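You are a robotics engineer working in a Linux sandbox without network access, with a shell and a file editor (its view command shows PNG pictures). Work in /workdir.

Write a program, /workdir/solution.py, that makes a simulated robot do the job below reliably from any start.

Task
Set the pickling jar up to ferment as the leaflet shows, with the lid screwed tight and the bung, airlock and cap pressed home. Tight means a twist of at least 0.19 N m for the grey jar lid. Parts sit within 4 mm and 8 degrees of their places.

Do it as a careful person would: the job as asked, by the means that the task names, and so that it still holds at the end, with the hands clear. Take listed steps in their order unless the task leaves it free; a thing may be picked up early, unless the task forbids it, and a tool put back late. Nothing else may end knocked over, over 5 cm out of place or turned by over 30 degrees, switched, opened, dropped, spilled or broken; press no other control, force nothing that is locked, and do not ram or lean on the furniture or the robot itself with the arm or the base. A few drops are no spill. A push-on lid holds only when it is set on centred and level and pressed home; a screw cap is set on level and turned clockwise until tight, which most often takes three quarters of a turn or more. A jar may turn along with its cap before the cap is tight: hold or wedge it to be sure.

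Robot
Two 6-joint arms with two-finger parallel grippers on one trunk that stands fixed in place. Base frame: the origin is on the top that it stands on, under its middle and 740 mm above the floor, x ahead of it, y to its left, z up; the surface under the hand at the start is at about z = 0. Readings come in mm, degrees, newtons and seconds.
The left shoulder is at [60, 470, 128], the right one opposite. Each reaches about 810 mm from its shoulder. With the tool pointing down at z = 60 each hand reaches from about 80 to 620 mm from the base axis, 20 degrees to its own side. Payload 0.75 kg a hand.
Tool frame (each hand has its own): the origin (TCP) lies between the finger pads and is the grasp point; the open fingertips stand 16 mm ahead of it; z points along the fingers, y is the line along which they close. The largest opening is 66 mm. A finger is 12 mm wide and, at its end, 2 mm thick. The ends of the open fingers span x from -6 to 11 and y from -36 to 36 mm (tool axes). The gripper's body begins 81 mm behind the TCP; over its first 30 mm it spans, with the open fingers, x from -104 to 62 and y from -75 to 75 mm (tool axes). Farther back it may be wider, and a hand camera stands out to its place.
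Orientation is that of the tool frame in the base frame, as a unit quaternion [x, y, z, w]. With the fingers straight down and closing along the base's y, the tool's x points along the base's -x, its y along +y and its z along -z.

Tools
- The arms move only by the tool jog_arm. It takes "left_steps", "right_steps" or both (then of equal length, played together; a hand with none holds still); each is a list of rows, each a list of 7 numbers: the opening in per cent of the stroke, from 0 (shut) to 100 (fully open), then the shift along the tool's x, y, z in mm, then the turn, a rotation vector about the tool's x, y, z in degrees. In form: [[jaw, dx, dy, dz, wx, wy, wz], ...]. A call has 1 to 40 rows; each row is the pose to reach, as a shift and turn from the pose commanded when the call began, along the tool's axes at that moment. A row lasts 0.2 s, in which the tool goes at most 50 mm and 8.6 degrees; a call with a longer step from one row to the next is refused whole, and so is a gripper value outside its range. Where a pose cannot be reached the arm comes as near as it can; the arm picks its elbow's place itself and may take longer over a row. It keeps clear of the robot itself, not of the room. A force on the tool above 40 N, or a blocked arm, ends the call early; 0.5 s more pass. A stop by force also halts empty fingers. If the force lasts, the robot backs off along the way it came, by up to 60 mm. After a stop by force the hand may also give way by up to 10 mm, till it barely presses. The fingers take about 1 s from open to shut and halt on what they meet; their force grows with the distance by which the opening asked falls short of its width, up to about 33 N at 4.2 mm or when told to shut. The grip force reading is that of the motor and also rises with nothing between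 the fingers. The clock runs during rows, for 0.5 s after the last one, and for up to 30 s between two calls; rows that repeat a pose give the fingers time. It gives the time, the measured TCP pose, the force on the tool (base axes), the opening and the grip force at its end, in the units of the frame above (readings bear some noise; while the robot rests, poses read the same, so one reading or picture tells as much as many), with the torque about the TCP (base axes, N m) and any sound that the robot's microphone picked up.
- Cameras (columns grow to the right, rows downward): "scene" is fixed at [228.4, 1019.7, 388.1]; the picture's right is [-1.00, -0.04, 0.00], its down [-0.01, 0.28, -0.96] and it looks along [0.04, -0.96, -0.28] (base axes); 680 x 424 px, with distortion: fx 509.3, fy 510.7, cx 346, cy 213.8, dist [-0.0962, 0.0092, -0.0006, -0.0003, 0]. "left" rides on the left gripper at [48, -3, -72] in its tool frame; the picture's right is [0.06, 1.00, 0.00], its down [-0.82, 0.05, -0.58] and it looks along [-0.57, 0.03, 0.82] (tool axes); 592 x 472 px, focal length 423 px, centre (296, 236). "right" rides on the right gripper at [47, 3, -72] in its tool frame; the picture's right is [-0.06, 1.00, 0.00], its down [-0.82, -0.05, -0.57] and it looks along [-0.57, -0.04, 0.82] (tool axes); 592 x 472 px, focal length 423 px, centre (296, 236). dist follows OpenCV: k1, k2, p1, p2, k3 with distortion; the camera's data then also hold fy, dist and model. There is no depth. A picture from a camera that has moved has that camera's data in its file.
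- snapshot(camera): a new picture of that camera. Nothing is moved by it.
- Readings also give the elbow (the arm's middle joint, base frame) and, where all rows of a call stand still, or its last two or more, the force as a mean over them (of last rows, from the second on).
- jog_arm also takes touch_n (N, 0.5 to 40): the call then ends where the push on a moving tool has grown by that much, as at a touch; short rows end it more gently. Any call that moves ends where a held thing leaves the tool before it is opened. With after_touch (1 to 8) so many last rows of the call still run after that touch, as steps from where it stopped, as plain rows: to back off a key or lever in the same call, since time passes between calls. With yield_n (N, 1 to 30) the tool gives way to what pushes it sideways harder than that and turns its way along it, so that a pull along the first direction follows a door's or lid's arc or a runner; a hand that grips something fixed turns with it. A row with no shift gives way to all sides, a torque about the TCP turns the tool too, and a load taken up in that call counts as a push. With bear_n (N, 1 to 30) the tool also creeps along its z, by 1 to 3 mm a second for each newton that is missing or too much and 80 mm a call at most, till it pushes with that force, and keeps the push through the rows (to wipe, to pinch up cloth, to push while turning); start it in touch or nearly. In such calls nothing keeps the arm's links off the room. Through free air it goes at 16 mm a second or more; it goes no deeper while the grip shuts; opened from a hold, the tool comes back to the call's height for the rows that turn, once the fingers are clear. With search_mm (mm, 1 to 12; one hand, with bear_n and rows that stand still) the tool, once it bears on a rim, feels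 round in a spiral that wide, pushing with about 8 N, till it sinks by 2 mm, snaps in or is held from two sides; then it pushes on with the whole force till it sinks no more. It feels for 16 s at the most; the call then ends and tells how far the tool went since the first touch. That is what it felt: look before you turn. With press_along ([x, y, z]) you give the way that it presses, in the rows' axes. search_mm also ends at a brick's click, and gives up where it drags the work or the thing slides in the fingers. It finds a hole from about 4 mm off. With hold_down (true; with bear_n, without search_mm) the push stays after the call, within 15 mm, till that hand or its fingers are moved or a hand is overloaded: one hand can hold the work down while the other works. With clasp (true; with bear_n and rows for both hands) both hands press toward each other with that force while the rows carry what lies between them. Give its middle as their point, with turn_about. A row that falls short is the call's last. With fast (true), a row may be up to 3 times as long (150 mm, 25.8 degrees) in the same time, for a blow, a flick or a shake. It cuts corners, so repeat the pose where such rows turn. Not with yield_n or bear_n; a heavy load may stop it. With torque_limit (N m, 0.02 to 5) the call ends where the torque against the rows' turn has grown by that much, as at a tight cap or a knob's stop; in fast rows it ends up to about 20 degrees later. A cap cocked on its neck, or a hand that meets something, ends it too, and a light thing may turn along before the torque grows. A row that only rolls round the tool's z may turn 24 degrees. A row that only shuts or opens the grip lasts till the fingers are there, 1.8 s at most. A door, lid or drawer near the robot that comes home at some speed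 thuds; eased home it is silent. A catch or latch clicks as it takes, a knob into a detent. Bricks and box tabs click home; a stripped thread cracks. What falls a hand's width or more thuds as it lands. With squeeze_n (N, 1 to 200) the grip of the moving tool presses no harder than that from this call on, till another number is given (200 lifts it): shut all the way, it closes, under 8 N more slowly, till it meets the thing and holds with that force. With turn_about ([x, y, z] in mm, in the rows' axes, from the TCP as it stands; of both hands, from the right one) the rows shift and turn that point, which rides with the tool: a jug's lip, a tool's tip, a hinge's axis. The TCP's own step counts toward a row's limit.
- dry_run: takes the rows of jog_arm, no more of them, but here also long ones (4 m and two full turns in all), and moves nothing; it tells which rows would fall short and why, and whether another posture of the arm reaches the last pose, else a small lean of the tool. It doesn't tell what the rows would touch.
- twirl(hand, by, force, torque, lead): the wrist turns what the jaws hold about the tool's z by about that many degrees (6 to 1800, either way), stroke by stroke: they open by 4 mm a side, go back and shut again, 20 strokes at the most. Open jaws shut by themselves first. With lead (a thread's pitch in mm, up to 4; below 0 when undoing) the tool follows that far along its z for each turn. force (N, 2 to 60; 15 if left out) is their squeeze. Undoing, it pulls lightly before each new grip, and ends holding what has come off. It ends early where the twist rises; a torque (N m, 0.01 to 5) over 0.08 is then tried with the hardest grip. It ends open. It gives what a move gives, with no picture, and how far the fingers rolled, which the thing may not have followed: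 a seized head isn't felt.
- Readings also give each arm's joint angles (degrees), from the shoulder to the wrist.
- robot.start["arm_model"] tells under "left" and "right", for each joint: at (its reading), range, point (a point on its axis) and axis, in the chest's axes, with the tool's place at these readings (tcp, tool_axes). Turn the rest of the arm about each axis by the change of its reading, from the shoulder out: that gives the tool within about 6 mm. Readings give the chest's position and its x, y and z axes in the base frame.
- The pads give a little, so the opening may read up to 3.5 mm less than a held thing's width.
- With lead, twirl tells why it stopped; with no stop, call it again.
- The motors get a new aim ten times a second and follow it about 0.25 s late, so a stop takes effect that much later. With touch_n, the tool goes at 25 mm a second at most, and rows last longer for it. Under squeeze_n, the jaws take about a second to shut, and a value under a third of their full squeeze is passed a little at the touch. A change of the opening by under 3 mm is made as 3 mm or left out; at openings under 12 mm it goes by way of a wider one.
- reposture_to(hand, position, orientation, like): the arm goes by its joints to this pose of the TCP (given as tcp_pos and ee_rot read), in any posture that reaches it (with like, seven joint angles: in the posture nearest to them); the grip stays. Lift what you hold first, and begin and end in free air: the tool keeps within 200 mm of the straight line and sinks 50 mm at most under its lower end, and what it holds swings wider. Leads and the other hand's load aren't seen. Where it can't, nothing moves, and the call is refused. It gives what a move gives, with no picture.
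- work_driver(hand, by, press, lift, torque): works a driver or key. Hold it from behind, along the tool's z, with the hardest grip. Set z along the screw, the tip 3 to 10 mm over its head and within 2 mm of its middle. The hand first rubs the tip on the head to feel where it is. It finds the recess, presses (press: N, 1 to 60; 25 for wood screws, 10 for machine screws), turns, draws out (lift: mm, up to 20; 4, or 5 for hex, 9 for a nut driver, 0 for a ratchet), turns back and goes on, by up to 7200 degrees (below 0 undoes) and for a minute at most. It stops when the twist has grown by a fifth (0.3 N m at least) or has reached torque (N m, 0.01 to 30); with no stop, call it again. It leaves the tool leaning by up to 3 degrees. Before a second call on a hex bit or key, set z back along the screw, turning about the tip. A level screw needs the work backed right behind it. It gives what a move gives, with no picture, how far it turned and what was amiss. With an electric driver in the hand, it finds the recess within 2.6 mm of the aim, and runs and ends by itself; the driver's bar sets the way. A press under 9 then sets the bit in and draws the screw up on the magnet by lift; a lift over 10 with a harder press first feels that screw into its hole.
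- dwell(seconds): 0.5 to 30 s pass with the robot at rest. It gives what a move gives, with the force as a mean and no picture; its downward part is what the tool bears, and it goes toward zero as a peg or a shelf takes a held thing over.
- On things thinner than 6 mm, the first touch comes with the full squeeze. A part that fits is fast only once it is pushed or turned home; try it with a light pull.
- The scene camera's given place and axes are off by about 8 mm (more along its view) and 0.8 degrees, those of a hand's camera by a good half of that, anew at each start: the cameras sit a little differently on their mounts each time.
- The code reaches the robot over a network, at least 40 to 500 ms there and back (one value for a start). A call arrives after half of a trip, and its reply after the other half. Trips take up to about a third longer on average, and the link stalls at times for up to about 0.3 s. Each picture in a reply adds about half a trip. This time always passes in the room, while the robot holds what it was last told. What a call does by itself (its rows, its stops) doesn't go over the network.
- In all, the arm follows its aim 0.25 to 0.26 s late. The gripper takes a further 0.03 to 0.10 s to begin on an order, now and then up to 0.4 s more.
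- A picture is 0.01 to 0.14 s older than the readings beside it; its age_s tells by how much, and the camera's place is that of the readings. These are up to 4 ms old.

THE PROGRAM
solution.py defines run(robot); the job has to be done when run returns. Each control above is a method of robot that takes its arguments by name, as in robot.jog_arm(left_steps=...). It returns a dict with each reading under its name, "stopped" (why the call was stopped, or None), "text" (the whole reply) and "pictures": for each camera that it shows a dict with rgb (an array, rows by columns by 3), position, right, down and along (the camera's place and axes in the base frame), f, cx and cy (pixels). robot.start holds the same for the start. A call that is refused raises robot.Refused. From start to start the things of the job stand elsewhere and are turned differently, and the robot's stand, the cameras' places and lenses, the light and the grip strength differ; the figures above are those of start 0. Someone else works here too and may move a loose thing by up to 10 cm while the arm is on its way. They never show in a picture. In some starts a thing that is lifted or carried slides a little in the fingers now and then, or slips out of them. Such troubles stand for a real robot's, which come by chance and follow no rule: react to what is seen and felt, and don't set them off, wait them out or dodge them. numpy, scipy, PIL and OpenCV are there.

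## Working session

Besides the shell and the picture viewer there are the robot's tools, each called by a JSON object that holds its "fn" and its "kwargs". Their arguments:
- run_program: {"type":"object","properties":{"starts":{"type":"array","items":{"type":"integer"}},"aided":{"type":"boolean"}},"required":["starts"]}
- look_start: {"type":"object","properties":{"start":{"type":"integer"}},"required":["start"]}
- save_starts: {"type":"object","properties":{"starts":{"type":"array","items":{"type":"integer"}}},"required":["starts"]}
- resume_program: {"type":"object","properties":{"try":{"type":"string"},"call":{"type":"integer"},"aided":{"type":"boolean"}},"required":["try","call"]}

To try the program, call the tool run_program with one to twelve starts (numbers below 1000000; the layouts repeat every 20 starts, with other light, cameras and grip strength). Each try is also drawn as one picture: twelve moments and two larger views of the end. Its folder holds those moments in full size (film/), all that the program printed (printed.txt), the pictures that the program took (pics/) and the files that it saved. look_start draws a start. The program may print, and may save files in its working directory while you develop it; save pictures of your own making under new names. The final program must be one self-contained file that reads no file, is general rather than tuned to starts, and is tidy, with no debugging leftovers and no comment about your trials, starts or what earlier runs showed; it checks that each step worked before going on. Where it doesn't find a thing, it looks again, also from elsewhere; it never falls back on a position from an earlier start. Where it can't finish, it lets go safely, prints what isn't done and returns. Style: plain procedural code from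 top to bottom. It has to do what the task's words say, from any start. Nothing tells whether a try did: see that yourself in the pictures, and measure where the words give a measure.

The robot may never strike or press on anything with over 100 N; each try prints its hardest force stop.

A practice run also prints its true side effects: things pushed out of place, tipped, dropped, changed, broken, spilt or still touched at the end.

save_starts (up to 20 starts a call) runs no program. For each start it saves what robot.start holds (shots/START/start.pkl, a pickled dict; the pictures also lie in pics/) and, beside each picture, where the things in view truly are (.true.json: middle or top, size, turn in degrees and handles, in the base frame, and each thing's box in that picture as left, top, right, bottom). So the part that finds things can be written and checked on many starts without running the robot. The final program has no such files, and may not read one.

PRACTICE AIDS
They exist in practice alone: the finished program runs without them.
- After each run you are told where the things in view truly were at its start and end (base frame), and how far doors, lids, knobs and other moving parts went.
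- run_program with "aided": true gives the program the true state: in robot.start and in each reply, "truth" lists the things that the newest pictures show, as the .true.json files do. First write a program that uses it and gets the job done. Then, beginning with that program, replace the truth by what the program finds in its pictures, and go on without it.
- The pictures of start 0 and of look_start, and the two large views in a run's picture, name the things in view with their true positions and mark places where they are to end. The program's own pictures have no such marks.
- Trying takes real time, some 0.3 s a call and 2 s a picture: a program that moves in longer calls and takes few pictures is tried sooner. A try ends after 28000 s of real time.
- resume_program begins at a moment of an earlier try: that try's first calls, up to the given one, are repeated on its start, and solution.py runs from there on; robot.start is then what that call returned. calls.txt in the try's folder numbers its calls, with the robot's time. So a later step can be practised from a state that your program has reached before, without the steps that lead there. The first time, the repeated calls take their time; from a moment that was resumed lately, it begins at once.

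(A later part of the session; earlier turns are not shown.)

{"fn": "run_program", "kwargs": {"starts": [66,86,106,62,63,68,70,71,75,79], "aided": true}}

```text
start 66: the program ran to its end; ended at 1597 s after 891 calls; force stops 7, the hardest at 54 N; side effects: none; picture: runs/017_start66/film.png
truly, at the start (base frame, mm): pickling jar middle [584.0, -113.0, 63.0], turned -121.0 degrees; white press plate middle [218.0, 232.0, 18.0], turned -155.0 degrees; stoneware weight middle [493.0, 87.0, 8.0], turned 7.0 degrees; stoneware weight middle [450.0, 222.0, 8.0], turned -130.0 degrees; green batch collar middle [349.0, 125.0, 8.0], turned -56.0 degrees; blue float middle [329.0, -92.0, 17.0], turned 94.0 degrees; grey jar lid middle [154.0, -117.0, 25.0], turned -161.0 degrees; orange rubber bung middle [275.0, -167.0, 12.0], turned 49.0 degrees; clear airlock middle [244.0, 85.0, 18.0], turned -33.0 degrees; red airlock cap middle [375.0, -16.0, 8.0], turned 42.0 degrees; leaflet middle [611.0, 357.0, 133.0], turned -90.0 degrees
truly, at the end (base frame, mm): pickling jar middle [585.0, -133.0, 63.0], turned -139.0 degrees; white press plate middle [587.0, -133.0, 106.0], turned 130.0 degrees; stoneware weight middle [586.0, -133.0, 100.0], turned 106.0 degrees; green batch collar middle [584.0, -134.0, 138.0], turned -145.0 degrees; blue float middle [329.0, -92.0, 17.0], turned 94.0 degrees; grey jar lid middle [585.0, -133.0, 135.0], turned -164.0 degrees; orange rubber bung middle [583.0, -134.0, 167.0], turned -162.0 degrees; clear airlock middle [244.0, 85.0, 18.0], turned -33.0 degrees; red airlock cap middle [375.0, -16.0, 8.0], turned 42.0 degrees; leaflet middle [611.0, 357.0, 133.0], turned -90.0 degrees
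lid: the lid is not between the fingers
lid: the lid is not between the fingers
lid: the lid is not between the fingers
lid: the lid is not seen in its place
collar: the collar is not seen in its place
bung: the bung has not snapped in
bung: the bung has not snapped in
bung: the bung has not snapped in
bung: the bung has not snapped in
bung: the bung has not snapped in
bung: the bung has not snapped in
bung: the bung has not snapped in
bung: the bung is nowhere to be seen
Stopped, as the bung could not be fitted.
Not done: bung, airlock, float, cap
3648s real, cpu 89

start 86: the program ran to its end; ended at 1416 s after 849 calls; force stops 16, the hardest at 54 N; side effects: none; picture: runs/017_start86/film.png
truly, at the start (base frame, mm): pickling jar middle [584.0, -114.0, 63.0], turned -121.0 degrees; white press plate middle [218.0, 232.0, 18.0], turned -155.0 degrees; stoneware weight middle [493.0, 86.0, 8.0], turned 7.0 degrees; stoneware weight middle [450.0, 222.0, 8.0], turned -130.0 degrees; green batch collar middle [349.0, 125.0, 8.0], turned -56.0 degrees; blue float middle [329.0, -92.0, 17.0], turned 94.0 degrees; grey jar lid middle [154.0, -117.0, 25.0], turned -161.0 degrees; orange rubber bung middle [275.0, -167.0, 12.0], turned 49.0 degrees; clear airlock middle [244.0, 85.0, 18.0], turned -33.0 degrees; red airlock cap middle [375.0, -16.0, 8.0], turned 42.0 degrees; leaflet middle [611.0, 357.0, 133.0], turned -90.0 degrees
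truly, at the end (base frame, mm): pickling jar middle [583.0, -146.0, 63.0], turned -152.0 degrees; white press plate middle [582.0, -147.0, 106.0], turned 81.0 degrees; stoneware weight middle [582.0, -146.0, 100.0], turned 107.0 degrees; green batch collar middle [583.0, -147.0, 138.0], turned -84.0 degrees; blue float middle [329.0, -92.0, 17.0], turned 94.0 degrees; grey jar lid middle [583.0, -146.0, 135.0], turned -177.0 degrees; orange rubber bung middle [583.0, -146.0, 161.0], turned -77.0 degrees; clear airlock middle [584.0, -146.0, 193.0], turned -160.0 degrees; red airlock cap middle [375.0, -16.0, 8.0], turned 42.0 degrees; leaflet middle [611.0, 357.0, 133.0], turned -90.0 degrees
lid: the lid is not between the fingers
lid: the lid is not between the fingers
lid: the lid is not seen in its place
bung: the bung has not snapped in
bung: the bung has not snapped in
bung: the bung has not snapped in
airlock: the airlock has not snapped in
airlock: the airlock has not snapped in
airlock: the airlock has not snapped in
airlock: the airlock has not snapped in
airlock: the airlock has not snapped in
airlock: the airlock has not snapped in
airlock: the airlock has not snapped in
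airlock: the airlock has not snapped in
airlock: the airlock has not snapped in
airlock: the airlock has not snapped in
airlock: the airlock has not snapped in
airlock: the airlock has not snapped in
Stopped, as the airlock could not be fitted.
Not done: airlock, float, cap
3468s real, cpu 72

start 106: the program ran to its end; ended at 1280 s after 650 calls; force stops 2, the hardest at 46 N; side effects: none; picture: runs/017_start106/film.png
truly, at the start (base frame, mm): pickling jar middle [584.0, -113.0, 63.0], turned -121.0 degrees; white press plate middle [218.0, 232.0, 18.0], turned -155.0 degrees; stoneware weight middle [493.0, 87.0, 8.0], turned 7.0 degrees; stoneware weight middle [450.0, 222.0, 8.0], turned -130.0 degrees; green batch collar middle [349.0, 125.0, 8.0], turned -56.0 degrees; blue float middle [329.0, -92.0, 17.0], turned 94.0 degrees; grey jar lid middle [154.0, -117.0, 25.0], turned -161.0 degrees; orange rubber bung middle [275.0, -167.0, 12.0], turned 49.0 degrees; clear airlock middle [244.0, 85.0, 18.0], turned -33.0 degrees; red airlock cap middle [375.0, -16.0, 8.0], turned 42.0 degrees; leaflet middle [611.0, 357.0, 133.0], turned -90.0 degrees
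truly, at the end (base frame, mm): pickling jar middle [584.0, -145.0, 63.0], turned -152.0 degrees; white press plate middle [585.0, -143.0, 106.0], turned 118.0 degrees; stoneware weight middle [585.0, -143.0, 100.0], turned 107.0 degrees; green batch collar middle [584.0, -146.0, 138.0], turned -86.0 degrees; blue float middle [329.0, -92.0, 17.0], turned 94.0 degrees; grey jar lid middle [584.0, -145.0, 135.0], turned 50.0 degrees; orange rubber bung middle [585.0, -144.0, 170.0], turned -61.0 degrees; clear airlock middle [244.0, 85.0, 18.0], turned -33.0 degrees; red airlock cap middle [375.0, -16.0, 8.0], turned 42.0 degrees; leaflet middle [611.0, 357.0, 133.0], turned -90.0 degrees
lid: the lid is not between the fingers
lid: the lid is not seen in its place
jar: a view is left out, as the jar has been moved
bung: the bung has not snapped in
bung: the bung has not snapped in
bung: the bung is nowhere to be seen
Stopped, as the bung could not be fitted.
Not done: bung, airlock, float, cap
3081s real, cpu 54

start 62: the program ran to its end; ended at 796 s after 480 calls; force stops 5, the hardest at 41 N; side effects: none; picture: runs/017_start62/film.png
truly, at the start (base frame, mm): pickling jar middle [309.0, 3.0, 63.0], turned 105.0 degrees; white press plate middle [110.0, 148.0, 18.0], turned 64.0 degrees; stoneware weight middle [348.0, 422.0, 8.0], turned -38.0 degrees; stoneware weight middle [265.0, 414.0, 8.0], turned 63.0 degrees; green batch collar middle [280.0, 213.0, 8.0], turned 98.0 degrees; blue float middle [194.0, -37.0, 17.0], turned 109.0 degrees; grey jar lid middle [484.0, -5.0, 25.0], turned 27.0 degrees; orange rubber bung middle [363.0, -166.0, 12.0], turned 74.0 degrees; clear airlock middle [505.0, 191.0, 18.0], turned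 160.0 degrees; red airlock cap middle [369.0, 135.0, 8.0], turned -105.0 degrees; leaflet middle [538.0, 473.0, 133.0], turned -103.0 degrees
truly, at the end (base frame, mm): pickling jar middle [306.0, 3.0, 63.0], turned 102.0 degrees; white press plate middle [307.0, 2.0, 106.0], turned 77.0 degrees; stoneware weight middle [307.0, 2.0, 100.0], turned 16.0 degrees; green batch collar middle [306.0, 3.0, 138.0], turned 84.0 degrees; blue float middle [307.0, 4.0, 209.0], turned 93.0 degrees; grey jar lid middle [306.0, 3.0, 135.0], turned 176.0 degrees; orange rubber bung middle [306.0, 3.0, 161.0], turned 91.0 degrees; clear airlock middle [306.0, 3.0, 192.0], turned 45.0 degrees; red airlock cap middle [306.0, 3.0, 226.0], turned -88.0 degrees; leaflet middle [538.0, 473.0, 133.0], turned -103.0 degrees
bung: the bung has not snapped in
bung: the bung has not snapped in
bung: the bung has not snapped in
airlock: the airlock has not snapped in
The fermenter is set up.
2020s real, cpu 47

start 63: the program ran to its end; ended at 942 s after 532 calls; force stops 6, the hardest at 44 N; side effects: none; picture: runs/017_start63/film.png
truly, at the start (base frame, mm): pickling jar middle [141.0, -3.0, 63.0], turned -82.0 degrees; white press plate middle [198.0, 187.0, 18.0], turned 3.0 degrees; stoneware weight middle [494.0, 6.0, 8.0], turned 90.0 degrees; stoneware weight middle [327.0, 246.0, 8.0], turned 70.0 degrees; green batch collar middle [220.0, 382.0, 8.0], turned -68.0 degrees; blue float middle [241.0, -357.0, 17.0], turned 62.0 degrees; grey jar lid middle [326.0, -276.0, 25.0], turned -4.0 degrees; orange rubber bung middle [288.0, 72.0, 12.0], turned -175.0 degrees; clear airlock middle [200.0, -237.0, 18.0], turned 31.0 degrees; red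 airlock cap middle [346.0, 3.0, 8.0], turned -51.0 degrees; leaflet middle [574.0, 315.0, 133.0], turned -91.0 degrees
truly, at the end (base frame, mm): pickling jar middle [140.0, -4.0, 63.0], turned -82.0 degrees; white press plate middle [140.0, -5.0, 106.0], turned -13.0 degrees; stoneware weight middle [140.0, -4.0, 100.0], turned 24.0 degrees; green batch collar middle [140.0, -5.0, 138.0], turned -127.0 degrees; blue float middle [140.0, -2.0, 209.0], turned 107.0 degrees; grey jar lid middle [140.0, -4.0, 135.0], turned -154.0 degrees; orange rubber bung middle [140.0, -4.0, 161.0], turned 172.0 degrees; clear airlock middle [140.0, -4.0, 192.0], turned -17.0 degrees; red airlock cap middle [140.0, -4.0, 226.0], turned -21.0 degrees; leaflet middle [574.0, 315.0, 133.0], turned -91.0 degrees
airlock: the airlock has not snapped in
airlock: the airlock has not snapped in
airlock: the airlock has not snapped in
airlock: the airlock has not snapped in
cap: the cap has not snapped in
The fermenter is set up.
2466s real, cpu 52

start 68: the program ran to its end; ended at 576 s after 375 calls; force stops 0; side effects: none; picture: runs/017_start68/film.png
truly, at the start (base frame, mm): pickling jar middle [329.0, 168.0, 63.0], turned 155.0 degrees; white press plate middle [112.0, 155.0, 18.0], turned -106.0 degrees; stoneware weight middle [106.0, 290.0, 8.0], turned -62.0 degrees; stoneware weight middle [265.0, 352.0, 8.0], turned -149.0 degrees; green batch collar middle [279.0, -10.0, 8.0], turned -65.0 degrees; blue float middle [114.0, 64.0, 17.0], turned 36.0 degrees; grey jar lid middle [518.0, 48.0, 25.0], turned -137.0 degrees; orange rubber bung middle [454.0, -122.0, 12.0], turned -109.0 degrees; clear airlock middle [141.0, -246.0, 18.0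], turned 25.0 degrees; red airlock cap middle [237.0, -177.0, 8.0], turned -24.0 degrees; leaflet middle [603.0, 407.0, 133.0], turned -91.0 degrees
truly, at the end (base frame, mm): pickling jar middle [330.0, 168.0, 63.0], turned 155.0 degrees; white press plate middle [331.0, 168.0, 106.0], turned -79.0 degrees; stoneware weight middle [330.0, 167.0, 100.0], turned 176.0 degrees; green batch collar middle [330.0, 168.0, 138.0], turned -50.0 degrees; blue float middle [330.0, 169.0, 209.0], turned 69.0 degrees; grey jar lid middle [330.0, 168.0, 135.0], turned 42.0 degrees; orange rubber bung middle [330.0, 168.0, 161.0], turned -53.0 degrees; clear airlock middle [330.0, 168.0, 192.0], turned -121.0 degrees; red airlock cap middle [330.0, 168.0, 226.0], turned 5.0 degrees; leaflet middle [603.0, 407.0, 133.0], turned -91.0 degrees
first weight: the move was stopped (stopped in row 5 (left hand): the held thing left the tool; the commanded pose is now the measured one)
The fermenter is set up.
1577s real, cpu 37

start 70: the program ran to its end; ended at 679 s after 364 calls; force stops 0; side effects: none; picture: runs/017_start70/film.png
truly, at the start (base frame, mm): pickling jar middle [102.0, -219.0, 63.0], turned -12.0 degrees; white press plate middle [248.0, -5.0, 18.0], turned 115.0 degrees; stoneware weight middle [375.0, 114.0, 8.0], turned 28.0 degrees; stoneware weight middle [462.0, 106.0, 8.0], turned 56.0 degrees; green batch collar middle [284.0, -206.0, 8.0], turned -116.0 degrees; blue float middle [298.0, -112.0, 17.0], turned -135.0 degrees; grey jar lid middle [498.0, -125.0, 25.0], turned 124.0 degrees; orange rubber bung middle [323.0, -279.0, 12.0], turned 3.0 degrees; clear airlock middle [491.0, -395.0, 18.0], turned 59.0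 degrees; red airlock cap middle [502.0, -272.0, 8.0], turned 118.0 degrees; leaflet middle [642.0, 228.0, 133.0], turned -91.0 degrees
truly, at the end (base frame, mm): pickling jar middle [102.0, -220.0, 63.0], turned -12.0 degrees; white press plate middle [102.0, -219.0, 106.0], turned 129.0 degrees; stoneware weight middle [103.0, -218.0, 100.0], turned 25.0 degrees; green batch collar middle [102.0, -221.0, 138.0], turned -83.0 degrees; blue float middle [103.0, -220.0, 209.0], turned -101.0 degrees; grey jar lid middle [102.0, -220.0, 135.0], turned -8.0 degrees; orange rubber bung middle [102.0, -220.0, 161.0], turned 48.0 degrees; clear airlock middle [102.0, -220.0, 192.0], turned -92.0 degrees; red airlock cap middle [102.0, -220.0, 226.0], turned 179.0 degrees
The fermenter is set up.
1714s real, cpu 30

start 71: the program ran to its end; ended at 584 s after 382 calls; force stops 0; side effects: none; picture: runs/017_start71/film.png
truly, at the start (base frame, mm): pickling jar middle [157.0, -80.0, 63.0], turned 75.0 degrees; white press plate middle [326.0, 31.0, 18.0], turned -64.0 degrees; stoneware weight middle [186.0, 259.0, 8.0], turned 126.0 degrees; stoneware weight middle [476.0, 160.0, 8.0], turned -83.0 degrees; green batch collar middle [456.0, -33.0, 8.0], turned 46.0 degrees; blue float middle [256.0, -225.0, 17.0], turned -29.0 degrees; grey jar lid middle [398.0, -267.0, 25.0], turned 106.0 degrees; orange rubber bung middle [158.0, -208.0, 12.0], turned 18.0 degrees; clear airlock middle [193.0, 70.0, 18.0], turned -18.0 degrees; red airlock cap middle [608.0, -151.0, 8.0], turned 157.0 degrees; leaflet middle [649.0, 331.0, 133.0], turned -90.0 degrees
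truly, at the end (base frame, mm): pickling jar middle [157.0, -81.0, 63.0], turned 74.0 degrees; white press plate middle [157.0, -81.0, 106.0], turned -50.0 degrees; stoneware weight middle [157.0, -80.0, 100.0], turned 99.0 degrees; green batch collar middle [157.0, -81.0, 138.0], turned 76.0 degrees; blue float middle [158.0, -81.0, 209.0], turned 0.0 degrees; grey jar lid middle [157.0, -81.0, 135.0], turned -44.0 degrees; orange rubber bung middle [157.0, -81.0, 161.0], turned 23.0 degrees; clear airlock middle [157.0, -81.0, 192.0], turned 120.0 degrees; red airlock cap middle [157.0, -81.0, 226.0], turned -158.0 degrees; leaflet middle [649.0, 331.0, 133.0], turned -90.0 degrees
float: the float is not where it was
The fermenter is set up.
1652s real, cpu 38

start 75: the program ran to its end; ended at 824 s after 445 calls; force stops 2, the hardest at 44 N; side effects: none; picture: runs/017_start75/film.png
truly, at the start (base frame, mm): pickling jar middle [407.0, 117.0, 63.0], turned 93.0 degrees; white press plate middle [183.0, 189.0, 18.0], turned 69.0 degrees; stoneware weight middle [213.0, 77.0, 8.0], turned 154.0 degrees; stoneware weight middle [256.0, 390.0, 8.0], turned -21.0 degrees; green batch collar middle [255.0, 304.0, 8.0], turned 6.0 degrees; blue float middle [547.0, -96.0, 17.0], turned 34.0 degrees; grey jar lid middle [285.0, -316.0, 25.0], turned -138.0 degrees; orange rubber bung middle [102.0, -38.0, 12.0], turned -148.0 degrees; clear airlock middle [306.0, 43.0, 18.0], turned -92.0 degrees; red airlock cap middle [276.0, -167.0, 8.0], turned -138.0 degrees; leaflet middle [591.0, 316.0, 133.0], turned -92.0 degrees
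truly, at the end (base frame, mm): pickling jar middle [407.0, 118.0, 63.0], turned 93.0 degrees; white press plate middle [406.0, 117.0, 106.0], turned 84.0 degrees; stoneware weight middle [406.0, 117.0, 100.0], turned -34.0 degrees; green batch collar middle [407.0, 118.0, 138.0], turned 6.0 degrees; blue float middle [406.0, 118.0, 209.0], turned 96.0 degrees; grey jar lid middle [407.0, 118.0, 135.0], turned 103.0 degrees; orange rubber bung middle [407.0, 118.0, 161.0], turned -95.0 degrees; clear airlock middle [407.0, 118.0, 192.0], turned -161.0 degrees; red airlock cap middle [407.0, 118.0, 226.0], turned -108.0 degrees; leaflet middle [591.0, 316.0, 133.0], turned -92.0 degrees
airlock: the airlock has not snapped in
airlock: the airlock has not snapped in
The fermenter is set up.
2199s real, cpu 44

start 79: the program ran to its end; ended at 867 s after 496 calls; force stops 0; side effects: none; picture: runs/017_start79/film.png
truly, at the start (base frame, mm): pickling jar middle [367.0, 137.0, 63.0], turned -76.0 degrees; white press plate middle [223.0, 208.0, 18.0], turned 82.0 degrees; stoneware weight middle [359.0, 273.0, 8.0], turned -13.0 degrees; stoneware weight middle [181.0, 103.0, 8.0], turned 106.0 degrees; green batch collar middle [256.0, 373.0, 8.0], turned 97.0 degrees; blue float middle [578.0, 20.0, 17.0], turned -113.0 degrees; grey jar lid middle [252.0, -16.0, 25.0], turned 88.0 degrees; orange rubber bung middle [195.0, -180.0, 12.0], turned -34.0 degrees; clear airlock middle [147.0, -106.0, 18.0], turned 141.0 degrees; red airlock cap middle [444.0, -257.0, 8.0], turned 165.0 degrees; leaflet middle [575.0, 501.0, 133.0], turned -89.0 degrees
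truly, at the end (base frame, mm): pickling jar middle [367.0, 137.0, 63.0], turned -76.0 degrees; white press plate middle [368.0, 137.0, 106.0], turned 96.0 degrees; stoneware weight middle [368.0, 137.0, 100.0], turned -30.0 degrees; green batch collar middle [367.0, 138.0, 138.0], turned 81.0 degrees; blue float middle [578.0, 20.0, 17.0], turned -113.0 degrees; grey jar lid middle [367.0, 137.0, 135.0], turned -77.0 degrees; orange rubber bung middle [367.0, 137.0, 161.0], turned -7.0 degrees; clear airlock middle [364.0, 144.0, 206.0], turned -134.0 degrees; red airlock cap middle [444.0, -257.0, 8.0], turned 165.0 degrees; leaflet middle [575.0, 501.0, 133.0], turned -89.0 degrees
airlock: the airlock is not seen in its place
airlock: the airlock is nowhere to be seen
Stopped, as the airlock could not be fitted.
Not done: airlock, float, cap
2200s real, cpu 61
```

```bash
cd /workdir; ls; ls runs | tail -20; wc -l src/*; cat mk.sh
```

```text
dev
mk.sh
pics
runs
shots
solution.py
src
start0
tmp
015_start63
015_start65
015_start66
015_start67
015_start68
015_start70
015_start74
016_start83
016_start89
016_start92
017_start106
017_start62
017_start63
017_start66
017_start68
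017_start70
017_start71
017_start75
017_start79
017_start86
  178 src/a_geometry.py
  297 src/b_vision.py
  221 src/c_world.py
   92 src/d_clearance.py
  276 src/e_motion.py
  257 src/f_looking.py
  130 src/g_planning.py
   96 src/h_handling.py
  333 src/i_job.py
   92 src/z_dev.py
 1972 total
#!/bin/bash
# dev build: ./mk.sh ; final build: ./mk.sh final
cd /workdir
if [ "$1" = final ]; then cat src/[a-y]_*.py | grep -v '#DEV' > solution.py; else cat src/[a-z]_*.py > solution.py; fi
python3 -c "import ast;ast.parse(open('solution.py').read())" && wc -l solution.py
```

```bash
cd /workdir; cat src/i_job.py
```

```text
# ------------------------------------------------------------------- the job

# The leaflet's steps: what each part is centred on, and the height of its base where it
# enters, where the fingers leave it and where it ends.
STEPS = {
    "plate": ("jar", 126, 88, 88),
    "first weight": ("plate", 124, 104, 92),
    "second weight": ("plate", 124, 107, 107),
    "lid": ("jar", 126, 116, 110),
    "collar": ("lid", 160, 130, 130),
    "bung": ("lid", 160, 149, 148),
    "airlock": ("bung", 172, 156, 155),
    "float": ("airlock", 229, 214, 191.5),
    "cap": ("airlock", 229, 219, 217.7),
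}
DROPPED_IN = ("first weight", "float")
HIDE_THE_JAR = ("plate", "lid", "airlock")

# Where the fingertips press a part home: above its base, ahead of the TCP, and how far apart.
PRESS = {"bung": ([24], 16, 19), "airlock": ([67], 16, 0), "cap": ([16.3], 16, 0)}
THREAD_PITCH = 4.0
THREAD_TURN = 360 * (STEPS["lid"][2] - STEPS["lid"][3]) / THREAD_PITCH
TIGHT = 0.42    # N m at the wrist: about twice what is asked, since friction is part of the reading

# Where to try a part's entry, in mm ahead of and beside its place as the camera looks.
NUDGES = [(0, 0), (0, 0), (-2.5, 0), (2.5, 0), (0, 2), (0, -2), (-5, 0), (5, 0)]

thread = {}     # how far the lid has been turned


def on_jar(name, height):
    """The part as it stands on the jar with its base at this height."""
    kind = KIND[name]
    return new_thing(kind, [*things[STEPS[name][0]]["at"][:2], height + TALL[kind] / 2], UP, 0.8)


def locate_jar():
    """Find the jar afresh, and centre all that is fitted on it."""
    if not find_again("jar", things["jar"]["at"] if "jar" in things else np.array([300.0, 0.0, 0.0])):
        raise Trouble("the jar is nowhere to be seen")
    foot = base_of(things["jar"])
    for turn in (55, -55):
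        centre_on_jar()
        look_from(*best_view(HANDS, foot, 330, outward(foot) + turn, 10), ["jar"])
    centre_on_jar()


def study_jar(hand, yaw, tilt):
    """Look at the jar from two sides, so that this hand knows just where it is."""
    target, distance = (things[fitted[-1]]["at"], 190) if "lid" in fitted else (things["jar"]["at"] - 35 * UP, 290)
    stack = {"jar", *fitted}
    for turn in (55, -55):
        seen = look_from(*best_view([hand], target, distance, yaw + turn, tilt), stack)["seen"]
    if not stack & set(seen):
        raise Trouble("the jar is not where it was")


def put_on_jar(name, plan):
    """Bring the held part into its place."""
    hand, frame = plan["hand"], tool_frame(plan["put"], plan["tilt"])
    _, entry, release, end = STEPS[name]
    nudge, seen, stack = np.zeros(3), set(), {"jar", *fitted}

    def posture(height):
        return holding_posture(hand, base_of(on_jar(name, height)) + nudge, UP, frame)

    look(OTHER[hand])
    travel(hand, posture(entry + 25))
    for ahead, beside in NUDGES:
        nudge = spin(2, plan["put"]) @ [ahead, beside, 0]
        check_grip(hand)
        seen |= set(look(hand)["seen"])
        slide(hand, posture(entry + 6), 0.3)
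        check_grip(hand)
        seen |= set(look(hand)["seen"])
        if not seen & stack and "jar" not in look(OTHER[hand], ["jar"])["seen"]:
            raise Trouble("the jar is not in sight")
        trim(hand, posture(entry + 5), base_of(held[hand]), (0.6, 2.5, 0.8))
        state(hand, 'after trim')  #DEV
        seat = [release] if name in DROPPED_IN else [release + 2, release - 0.5, release - 2.5]
        lower(hand, posture, [entry - 4, *seat])
        check_grip(hand)
        state(hand, 'down')  #DEV
        if base_of(in_world(hand, joints(hand), held[hand]))[2] < release + 4.5:
            break
        slide(hand, posture(entry + 14), 0.3)
    else:
        raise Trouble(f"the {name} does not go in")
    let_go(hand)
    things[name] = on_jar(name, end if name in DROPPED_IN else release)
    fitted.append(name)


def seated(name, hand=None):
    """Whether the topmost part sits where it should: as this hand sees it now, or else from elsewhere."""
    part = things[name]
    for turn in ([None] if hand else []) + [60, -60, 0]:
        if turn is None:
            picture = look(hand)
        else:
            picture = look_from(*best_view(HANDS, part["at"], 180, outward(part["at"]) + turn, -20), fitted)
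        fit = picture["seen"].get(name)
        if fit and size((fit["at"] - things[STEPS[name][0]]["at"])[:2]) < 4.5 and abs(fit["at"][2] - part["level"][0]) < 5:
            colour = SHAPES[part["kind"]][0]
            share = match_colour(picture, fit, 2, unobstructed(picture, fit, in_front(part)))[0]
            note('   seated', name, share, fit['support'], fit['at'] - part['at'])  #DEV
            if colour in ("pale", "grey", "clear") or share > 0.2:
                return True
    return False


def check_seated(name, hand):
    if not seated(name, hand):
        raise Trouble(f"the {name} is not seen in its place")


def press_home(name):
    """Press on a part with the fingertips until it snaps in."""
    (height,), depth, width = PRESS[name]
    hand, yaw, tilt = plan_touch(name, PRESS[name])
    tip = np.array([4.5 * np.clip(tilt / 10, -1, 1), 0, depth])
    note('press', hand, yaw, tilt)  #DEV

    def posture(above):
        frame = tool_frame(yaw, tilt)
        return joints_for(hand, base_of(things[name]) + (height + above) * UP - frame @ tip, frame)

    make_room(hand)
    travel(hand, posture(40))
    check_seated(name, hand)
    if heard("snap"):
        return
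    travel(hand, posture(40))
    set_jaw(hand, width, squeeze_n=200)
    slide(hand, posture(6), 0.4)
    trim(hand, posture(5), tip, (0.7, 2.5, 1.0))
    lower(hand, posture, (0, -2, -4))
    for force in range(8, 66, 14 if setbacks else 8):
        sunk = tool_pose(hand, joints(hand))[0][2] - tool_pose(hand, posture(0))[0][2]
        stopped = bear(hand, np.array([posture(sunk + 5), posture(sunk), posture(sunk)]), tip, force)
        note('    bear', sunk, link['reply'][hand + '_contact_force'], tool_pose(hand, joints(hand))[0] - tool_pose(hand, posture(0))[0], stopped, sounds[-1])  #DEV
        if stopped or heard("snap") or sunk < -14:
            break
    relax(hand)
    lift(hand, 55)
    set_jaw(hand, FULL_OPENING)
    if not heard("snap"):
        raise Trouble(f"the {name} has not snapped in")
    things[name] = on_jar(name, STEPS[name][3])
    check_seated(name, hand)


def turn_lid(hand, tilt, yaw, last):
    """Turn the gripped lid clockwise from one yaw toward another; tells the yaw reached and whether it is tight.

    The hand pushes down harder as the twist grows, which keeps the jar from turning along.
    """
    _, depth, width = GRIP["lid"]
    centre, twist, strained = np.array([0, 0, depth]), 0.0, 0.0
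    place, frame = tool_pose(hand, joints(hand))
    pivot, leaning = place + frame @ centre, abs(tilt) > 10
    while yaw > last and abs(opening(hand) - width) < 5:
        step = min(4 if twist > 0.16 else 8 if leaning else 16, yaw - last)
        place, frame = tool_pose(hand, joints(hand))
        pivot[2] = (place + frame @ centre)[2]
        turns = np.linspace(0, step, 3)
        frames = tool_frame(yaw - turns, tilt)
        places = pivot - frames @ centre - np.outer(turns / 360 * THREAD_PITCH, UP)
        force = (3 if leaning else 10) + 30 * max(twist, 0) + max(thread["turned"] - THREAD_TURN - 50, 0) / 8
        if bear(hand, joints_for(hand, places, frames), centre, min(force, 26)):
            break
        twist = link["reply"][hand + "_ft_torque"][2]
        yaw, strained = yaw - step, strained + step if twist > 0.7 * TIGHT else 0
        thread["turned"] += step
        note('    turn', thread['turned'], 'twist', twist, 'at', place + frame @ centre - things['lid']['at'], link['reply'][hand + '_contact_force'], sounds[-1])  #DEV
        if twist > 1.5 * TIGHT or thread["turned"] > 0.75 * THREAD_TURN and (twist > TIGHT or strained > 40):
            return yaw, True
    return yaw, False


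def screw_down():
    """Screw the lid down, stroke by stroke, until it is tight."""
    (height,), depth, _ = GRIP["lid"]
    hand, tilt, first, last = plan_strokes()
    note('screw', hand, tilt, first, last)  #DEV

    def posture(yaw, above=0):
        return joints_for(hand, *grip_pose(things["lid"], height + above, depth, yaw, tilt))

    def hover():
        return raised(hand, posture(first), nominal_pose(hand, posture(first, 45))[0][2])

    make_room(hand)
    travel(hand, hover())
    check_seated("lid", hand)
    travel(hand, hover())
    for _ in range(int(2 * THREAD_TURN / (first - last)) + 2):
        slide(hand, posture(first), 0.4)
        if "lid" not in look(hand, ["lid"])["seen"]:
            raise Trouble("the lid is not between the fingers")
        trim(hand, posture(first), np.array([0, 0, depth]), (0.7, 1.5, 0.7))
        set_jaw(hand, 0, squeeze_n=200)
        yaw, tight = turn_lid(hand, tilt, first, last)
        relax(hand)
        set_jaw(hand, FULL_OPENING)
        sunk = min(thread["turned"], THREAD_TURN) / 360 * THREAD_PITCH
        things["lid"] = new_thing("lid", np.r_[things["lid"]["at"][:2], on_jar("lid", STEPS["lid"][2] - sunk)["at"][2]], UP, 0.8)
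        if tight:
            lift(hand, 70)
            thread["tight"] = True
            return check_seated("lid", hand)
        follow({hand: posture(np.linspace(yaw, first, 30), 5)})
    raise Trouble("the lid does not get tight")


def move_part(name):
    """Take a part to the jar, or to a spot from where it can be taken there."""
    _, entry, release, _ = STEPS[name]
    if lying(things[name]) or setbacks and len(RESTING[KIND[name]]) > 1:
        study_pose(name)
    plan = plan_move(name, on_jar(name, release), entry - release + 25)
    note('plan', name, *(v if k != 'spot' or v is None else (v['at'], v['axis']) for k, v in plan.items()))  #DEV
    hand, spot = plan["hand"], plan["spot"]
    if spot:
        pick_up(name, plan)
        return set_down(hand, spot, grip_pose(spot, 0, 0, plan["put"], plan["tilt"])[1])
    if name in HIDE_THE_JAR or abs(plan["tilt"]) > 35:
        study_jar(hand, plan["put"], plan["tilt"])
    pick_up(name, plan)
    sounds.clear()
    if name == "lid":
        thread.update(turned=0, tight=False)
    put_on_jar(name, plan)
    if name != "lid" and name not in PRESS:
        check_seated(name, hand)


def free_hands():
    """Put aside what the hands still hold, and lift them clear."""
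    for hand in HANDS:
        if hand in held and not holds(hand):
            del held[hand]
        if hand not in held and jaw[hand] < FULL_OPENING:
            set_jaw(hand, opening(hand) + 12)
        if clearance(hand, joints(hand), opening(hand), held.get(hand)) < 25:
            lift(hand, 60)
        if hand in held:
            put_aside(hand)


def found_on_jar(name):
    """Whether a part that has gone out of sight sits in its place after all."""
    if name not in fitted:
        things[name] = on_jar(name, STEPS[name][3 if name in DROPPED_IN else 2])
        fitted.append(name)
    if not seated(name):
        del things[fitted.pop()]
    return name in fitted


def track_down(name, near):
    """Find out where the jar and a part are; the part first where it was lost, then everywhere."""
    over_jar = name in fitted or near[2] > 100 and size((near - things["jar"]["at"])[:2]) < 130
    if name not in fitted:
        things.pop(name, None)
    locate_jar()
    return over_jar and found_on_jar(name) or find_again(name, near) or found_on_jar(name)


def fit_part(name):
    """Do one step of the leaflet, taking stock and starting afresh whenever something goes wrong."""
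    setbacks.clear()
    near, misses = None if name in things else base_of(things["jar"]), 0
    for _ in range(12):
        try:
            if near is not None:
                free_hands()
                if not track_down(name, near):
                    misses += 1
                    if misses == 2:
                        break
                    raise Trouble(f"the {name} is nowhere to be seen")
                near = None
            if name not in fitted:
                move_part(name)
            if name == "lid" and name in fitted and not thread["tight"]:
                screw_down()
            if name in PRESS and name in fitted:
                press_home(name)
            if name in fitted:
                return
        except Trouble as trouble:
            print(f"{name}: {trouble}")
            note('TROUBLE', trouble)  #DEV
            hand = max(HANDS, key=lambda h: size(joints(h) - rest_posture(h)))
            setbacks.append((hand, joints(hand)))
            if near is None:
                near = things[name]["at"] if name in things else tool_pose(hand, joints(hand))[0]
    raise Trouble(f"the {name} could not be fitted")


def start_up(robot):
    link.update(robot=robot, reply=robot.start)
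    for store in (things, sightings, leaflet, held, fitted, sounds, setbacks):
        store.clear()
    thread.update(turned=0, tight=False)
    for hand in HANDS:
        errors[hand], mount[hand] = np.zeros(len(ERROR_SPREAD)), CAMERA_PLACE[hand]
        aim[hand], jaw[hand], drag[hand] = joints(hand), FULL_OPENING, np.zeros((2, 6))


def run(robot):
    start_up(robot)
    todo = list(STEPS)
    try:
        survey()
        if "jar" not in things:
            locate_jar()
        while todo:
            fit_part(todo[0])
            report(todo[0])  #DEV
            todo.pop(0)
    except Trouble as trouble:
        print(f"Stopped, as {trouble}.")
    try:
        free_hands()
        for hand in HANDS:
            make_room(hand)
    except Trouble as trouble:
        print(f"The hands are not back at rest, as {trouble}.")
    print("Not done: " + ", ".join(todo) if todo else "The fermenter is set up.")
```

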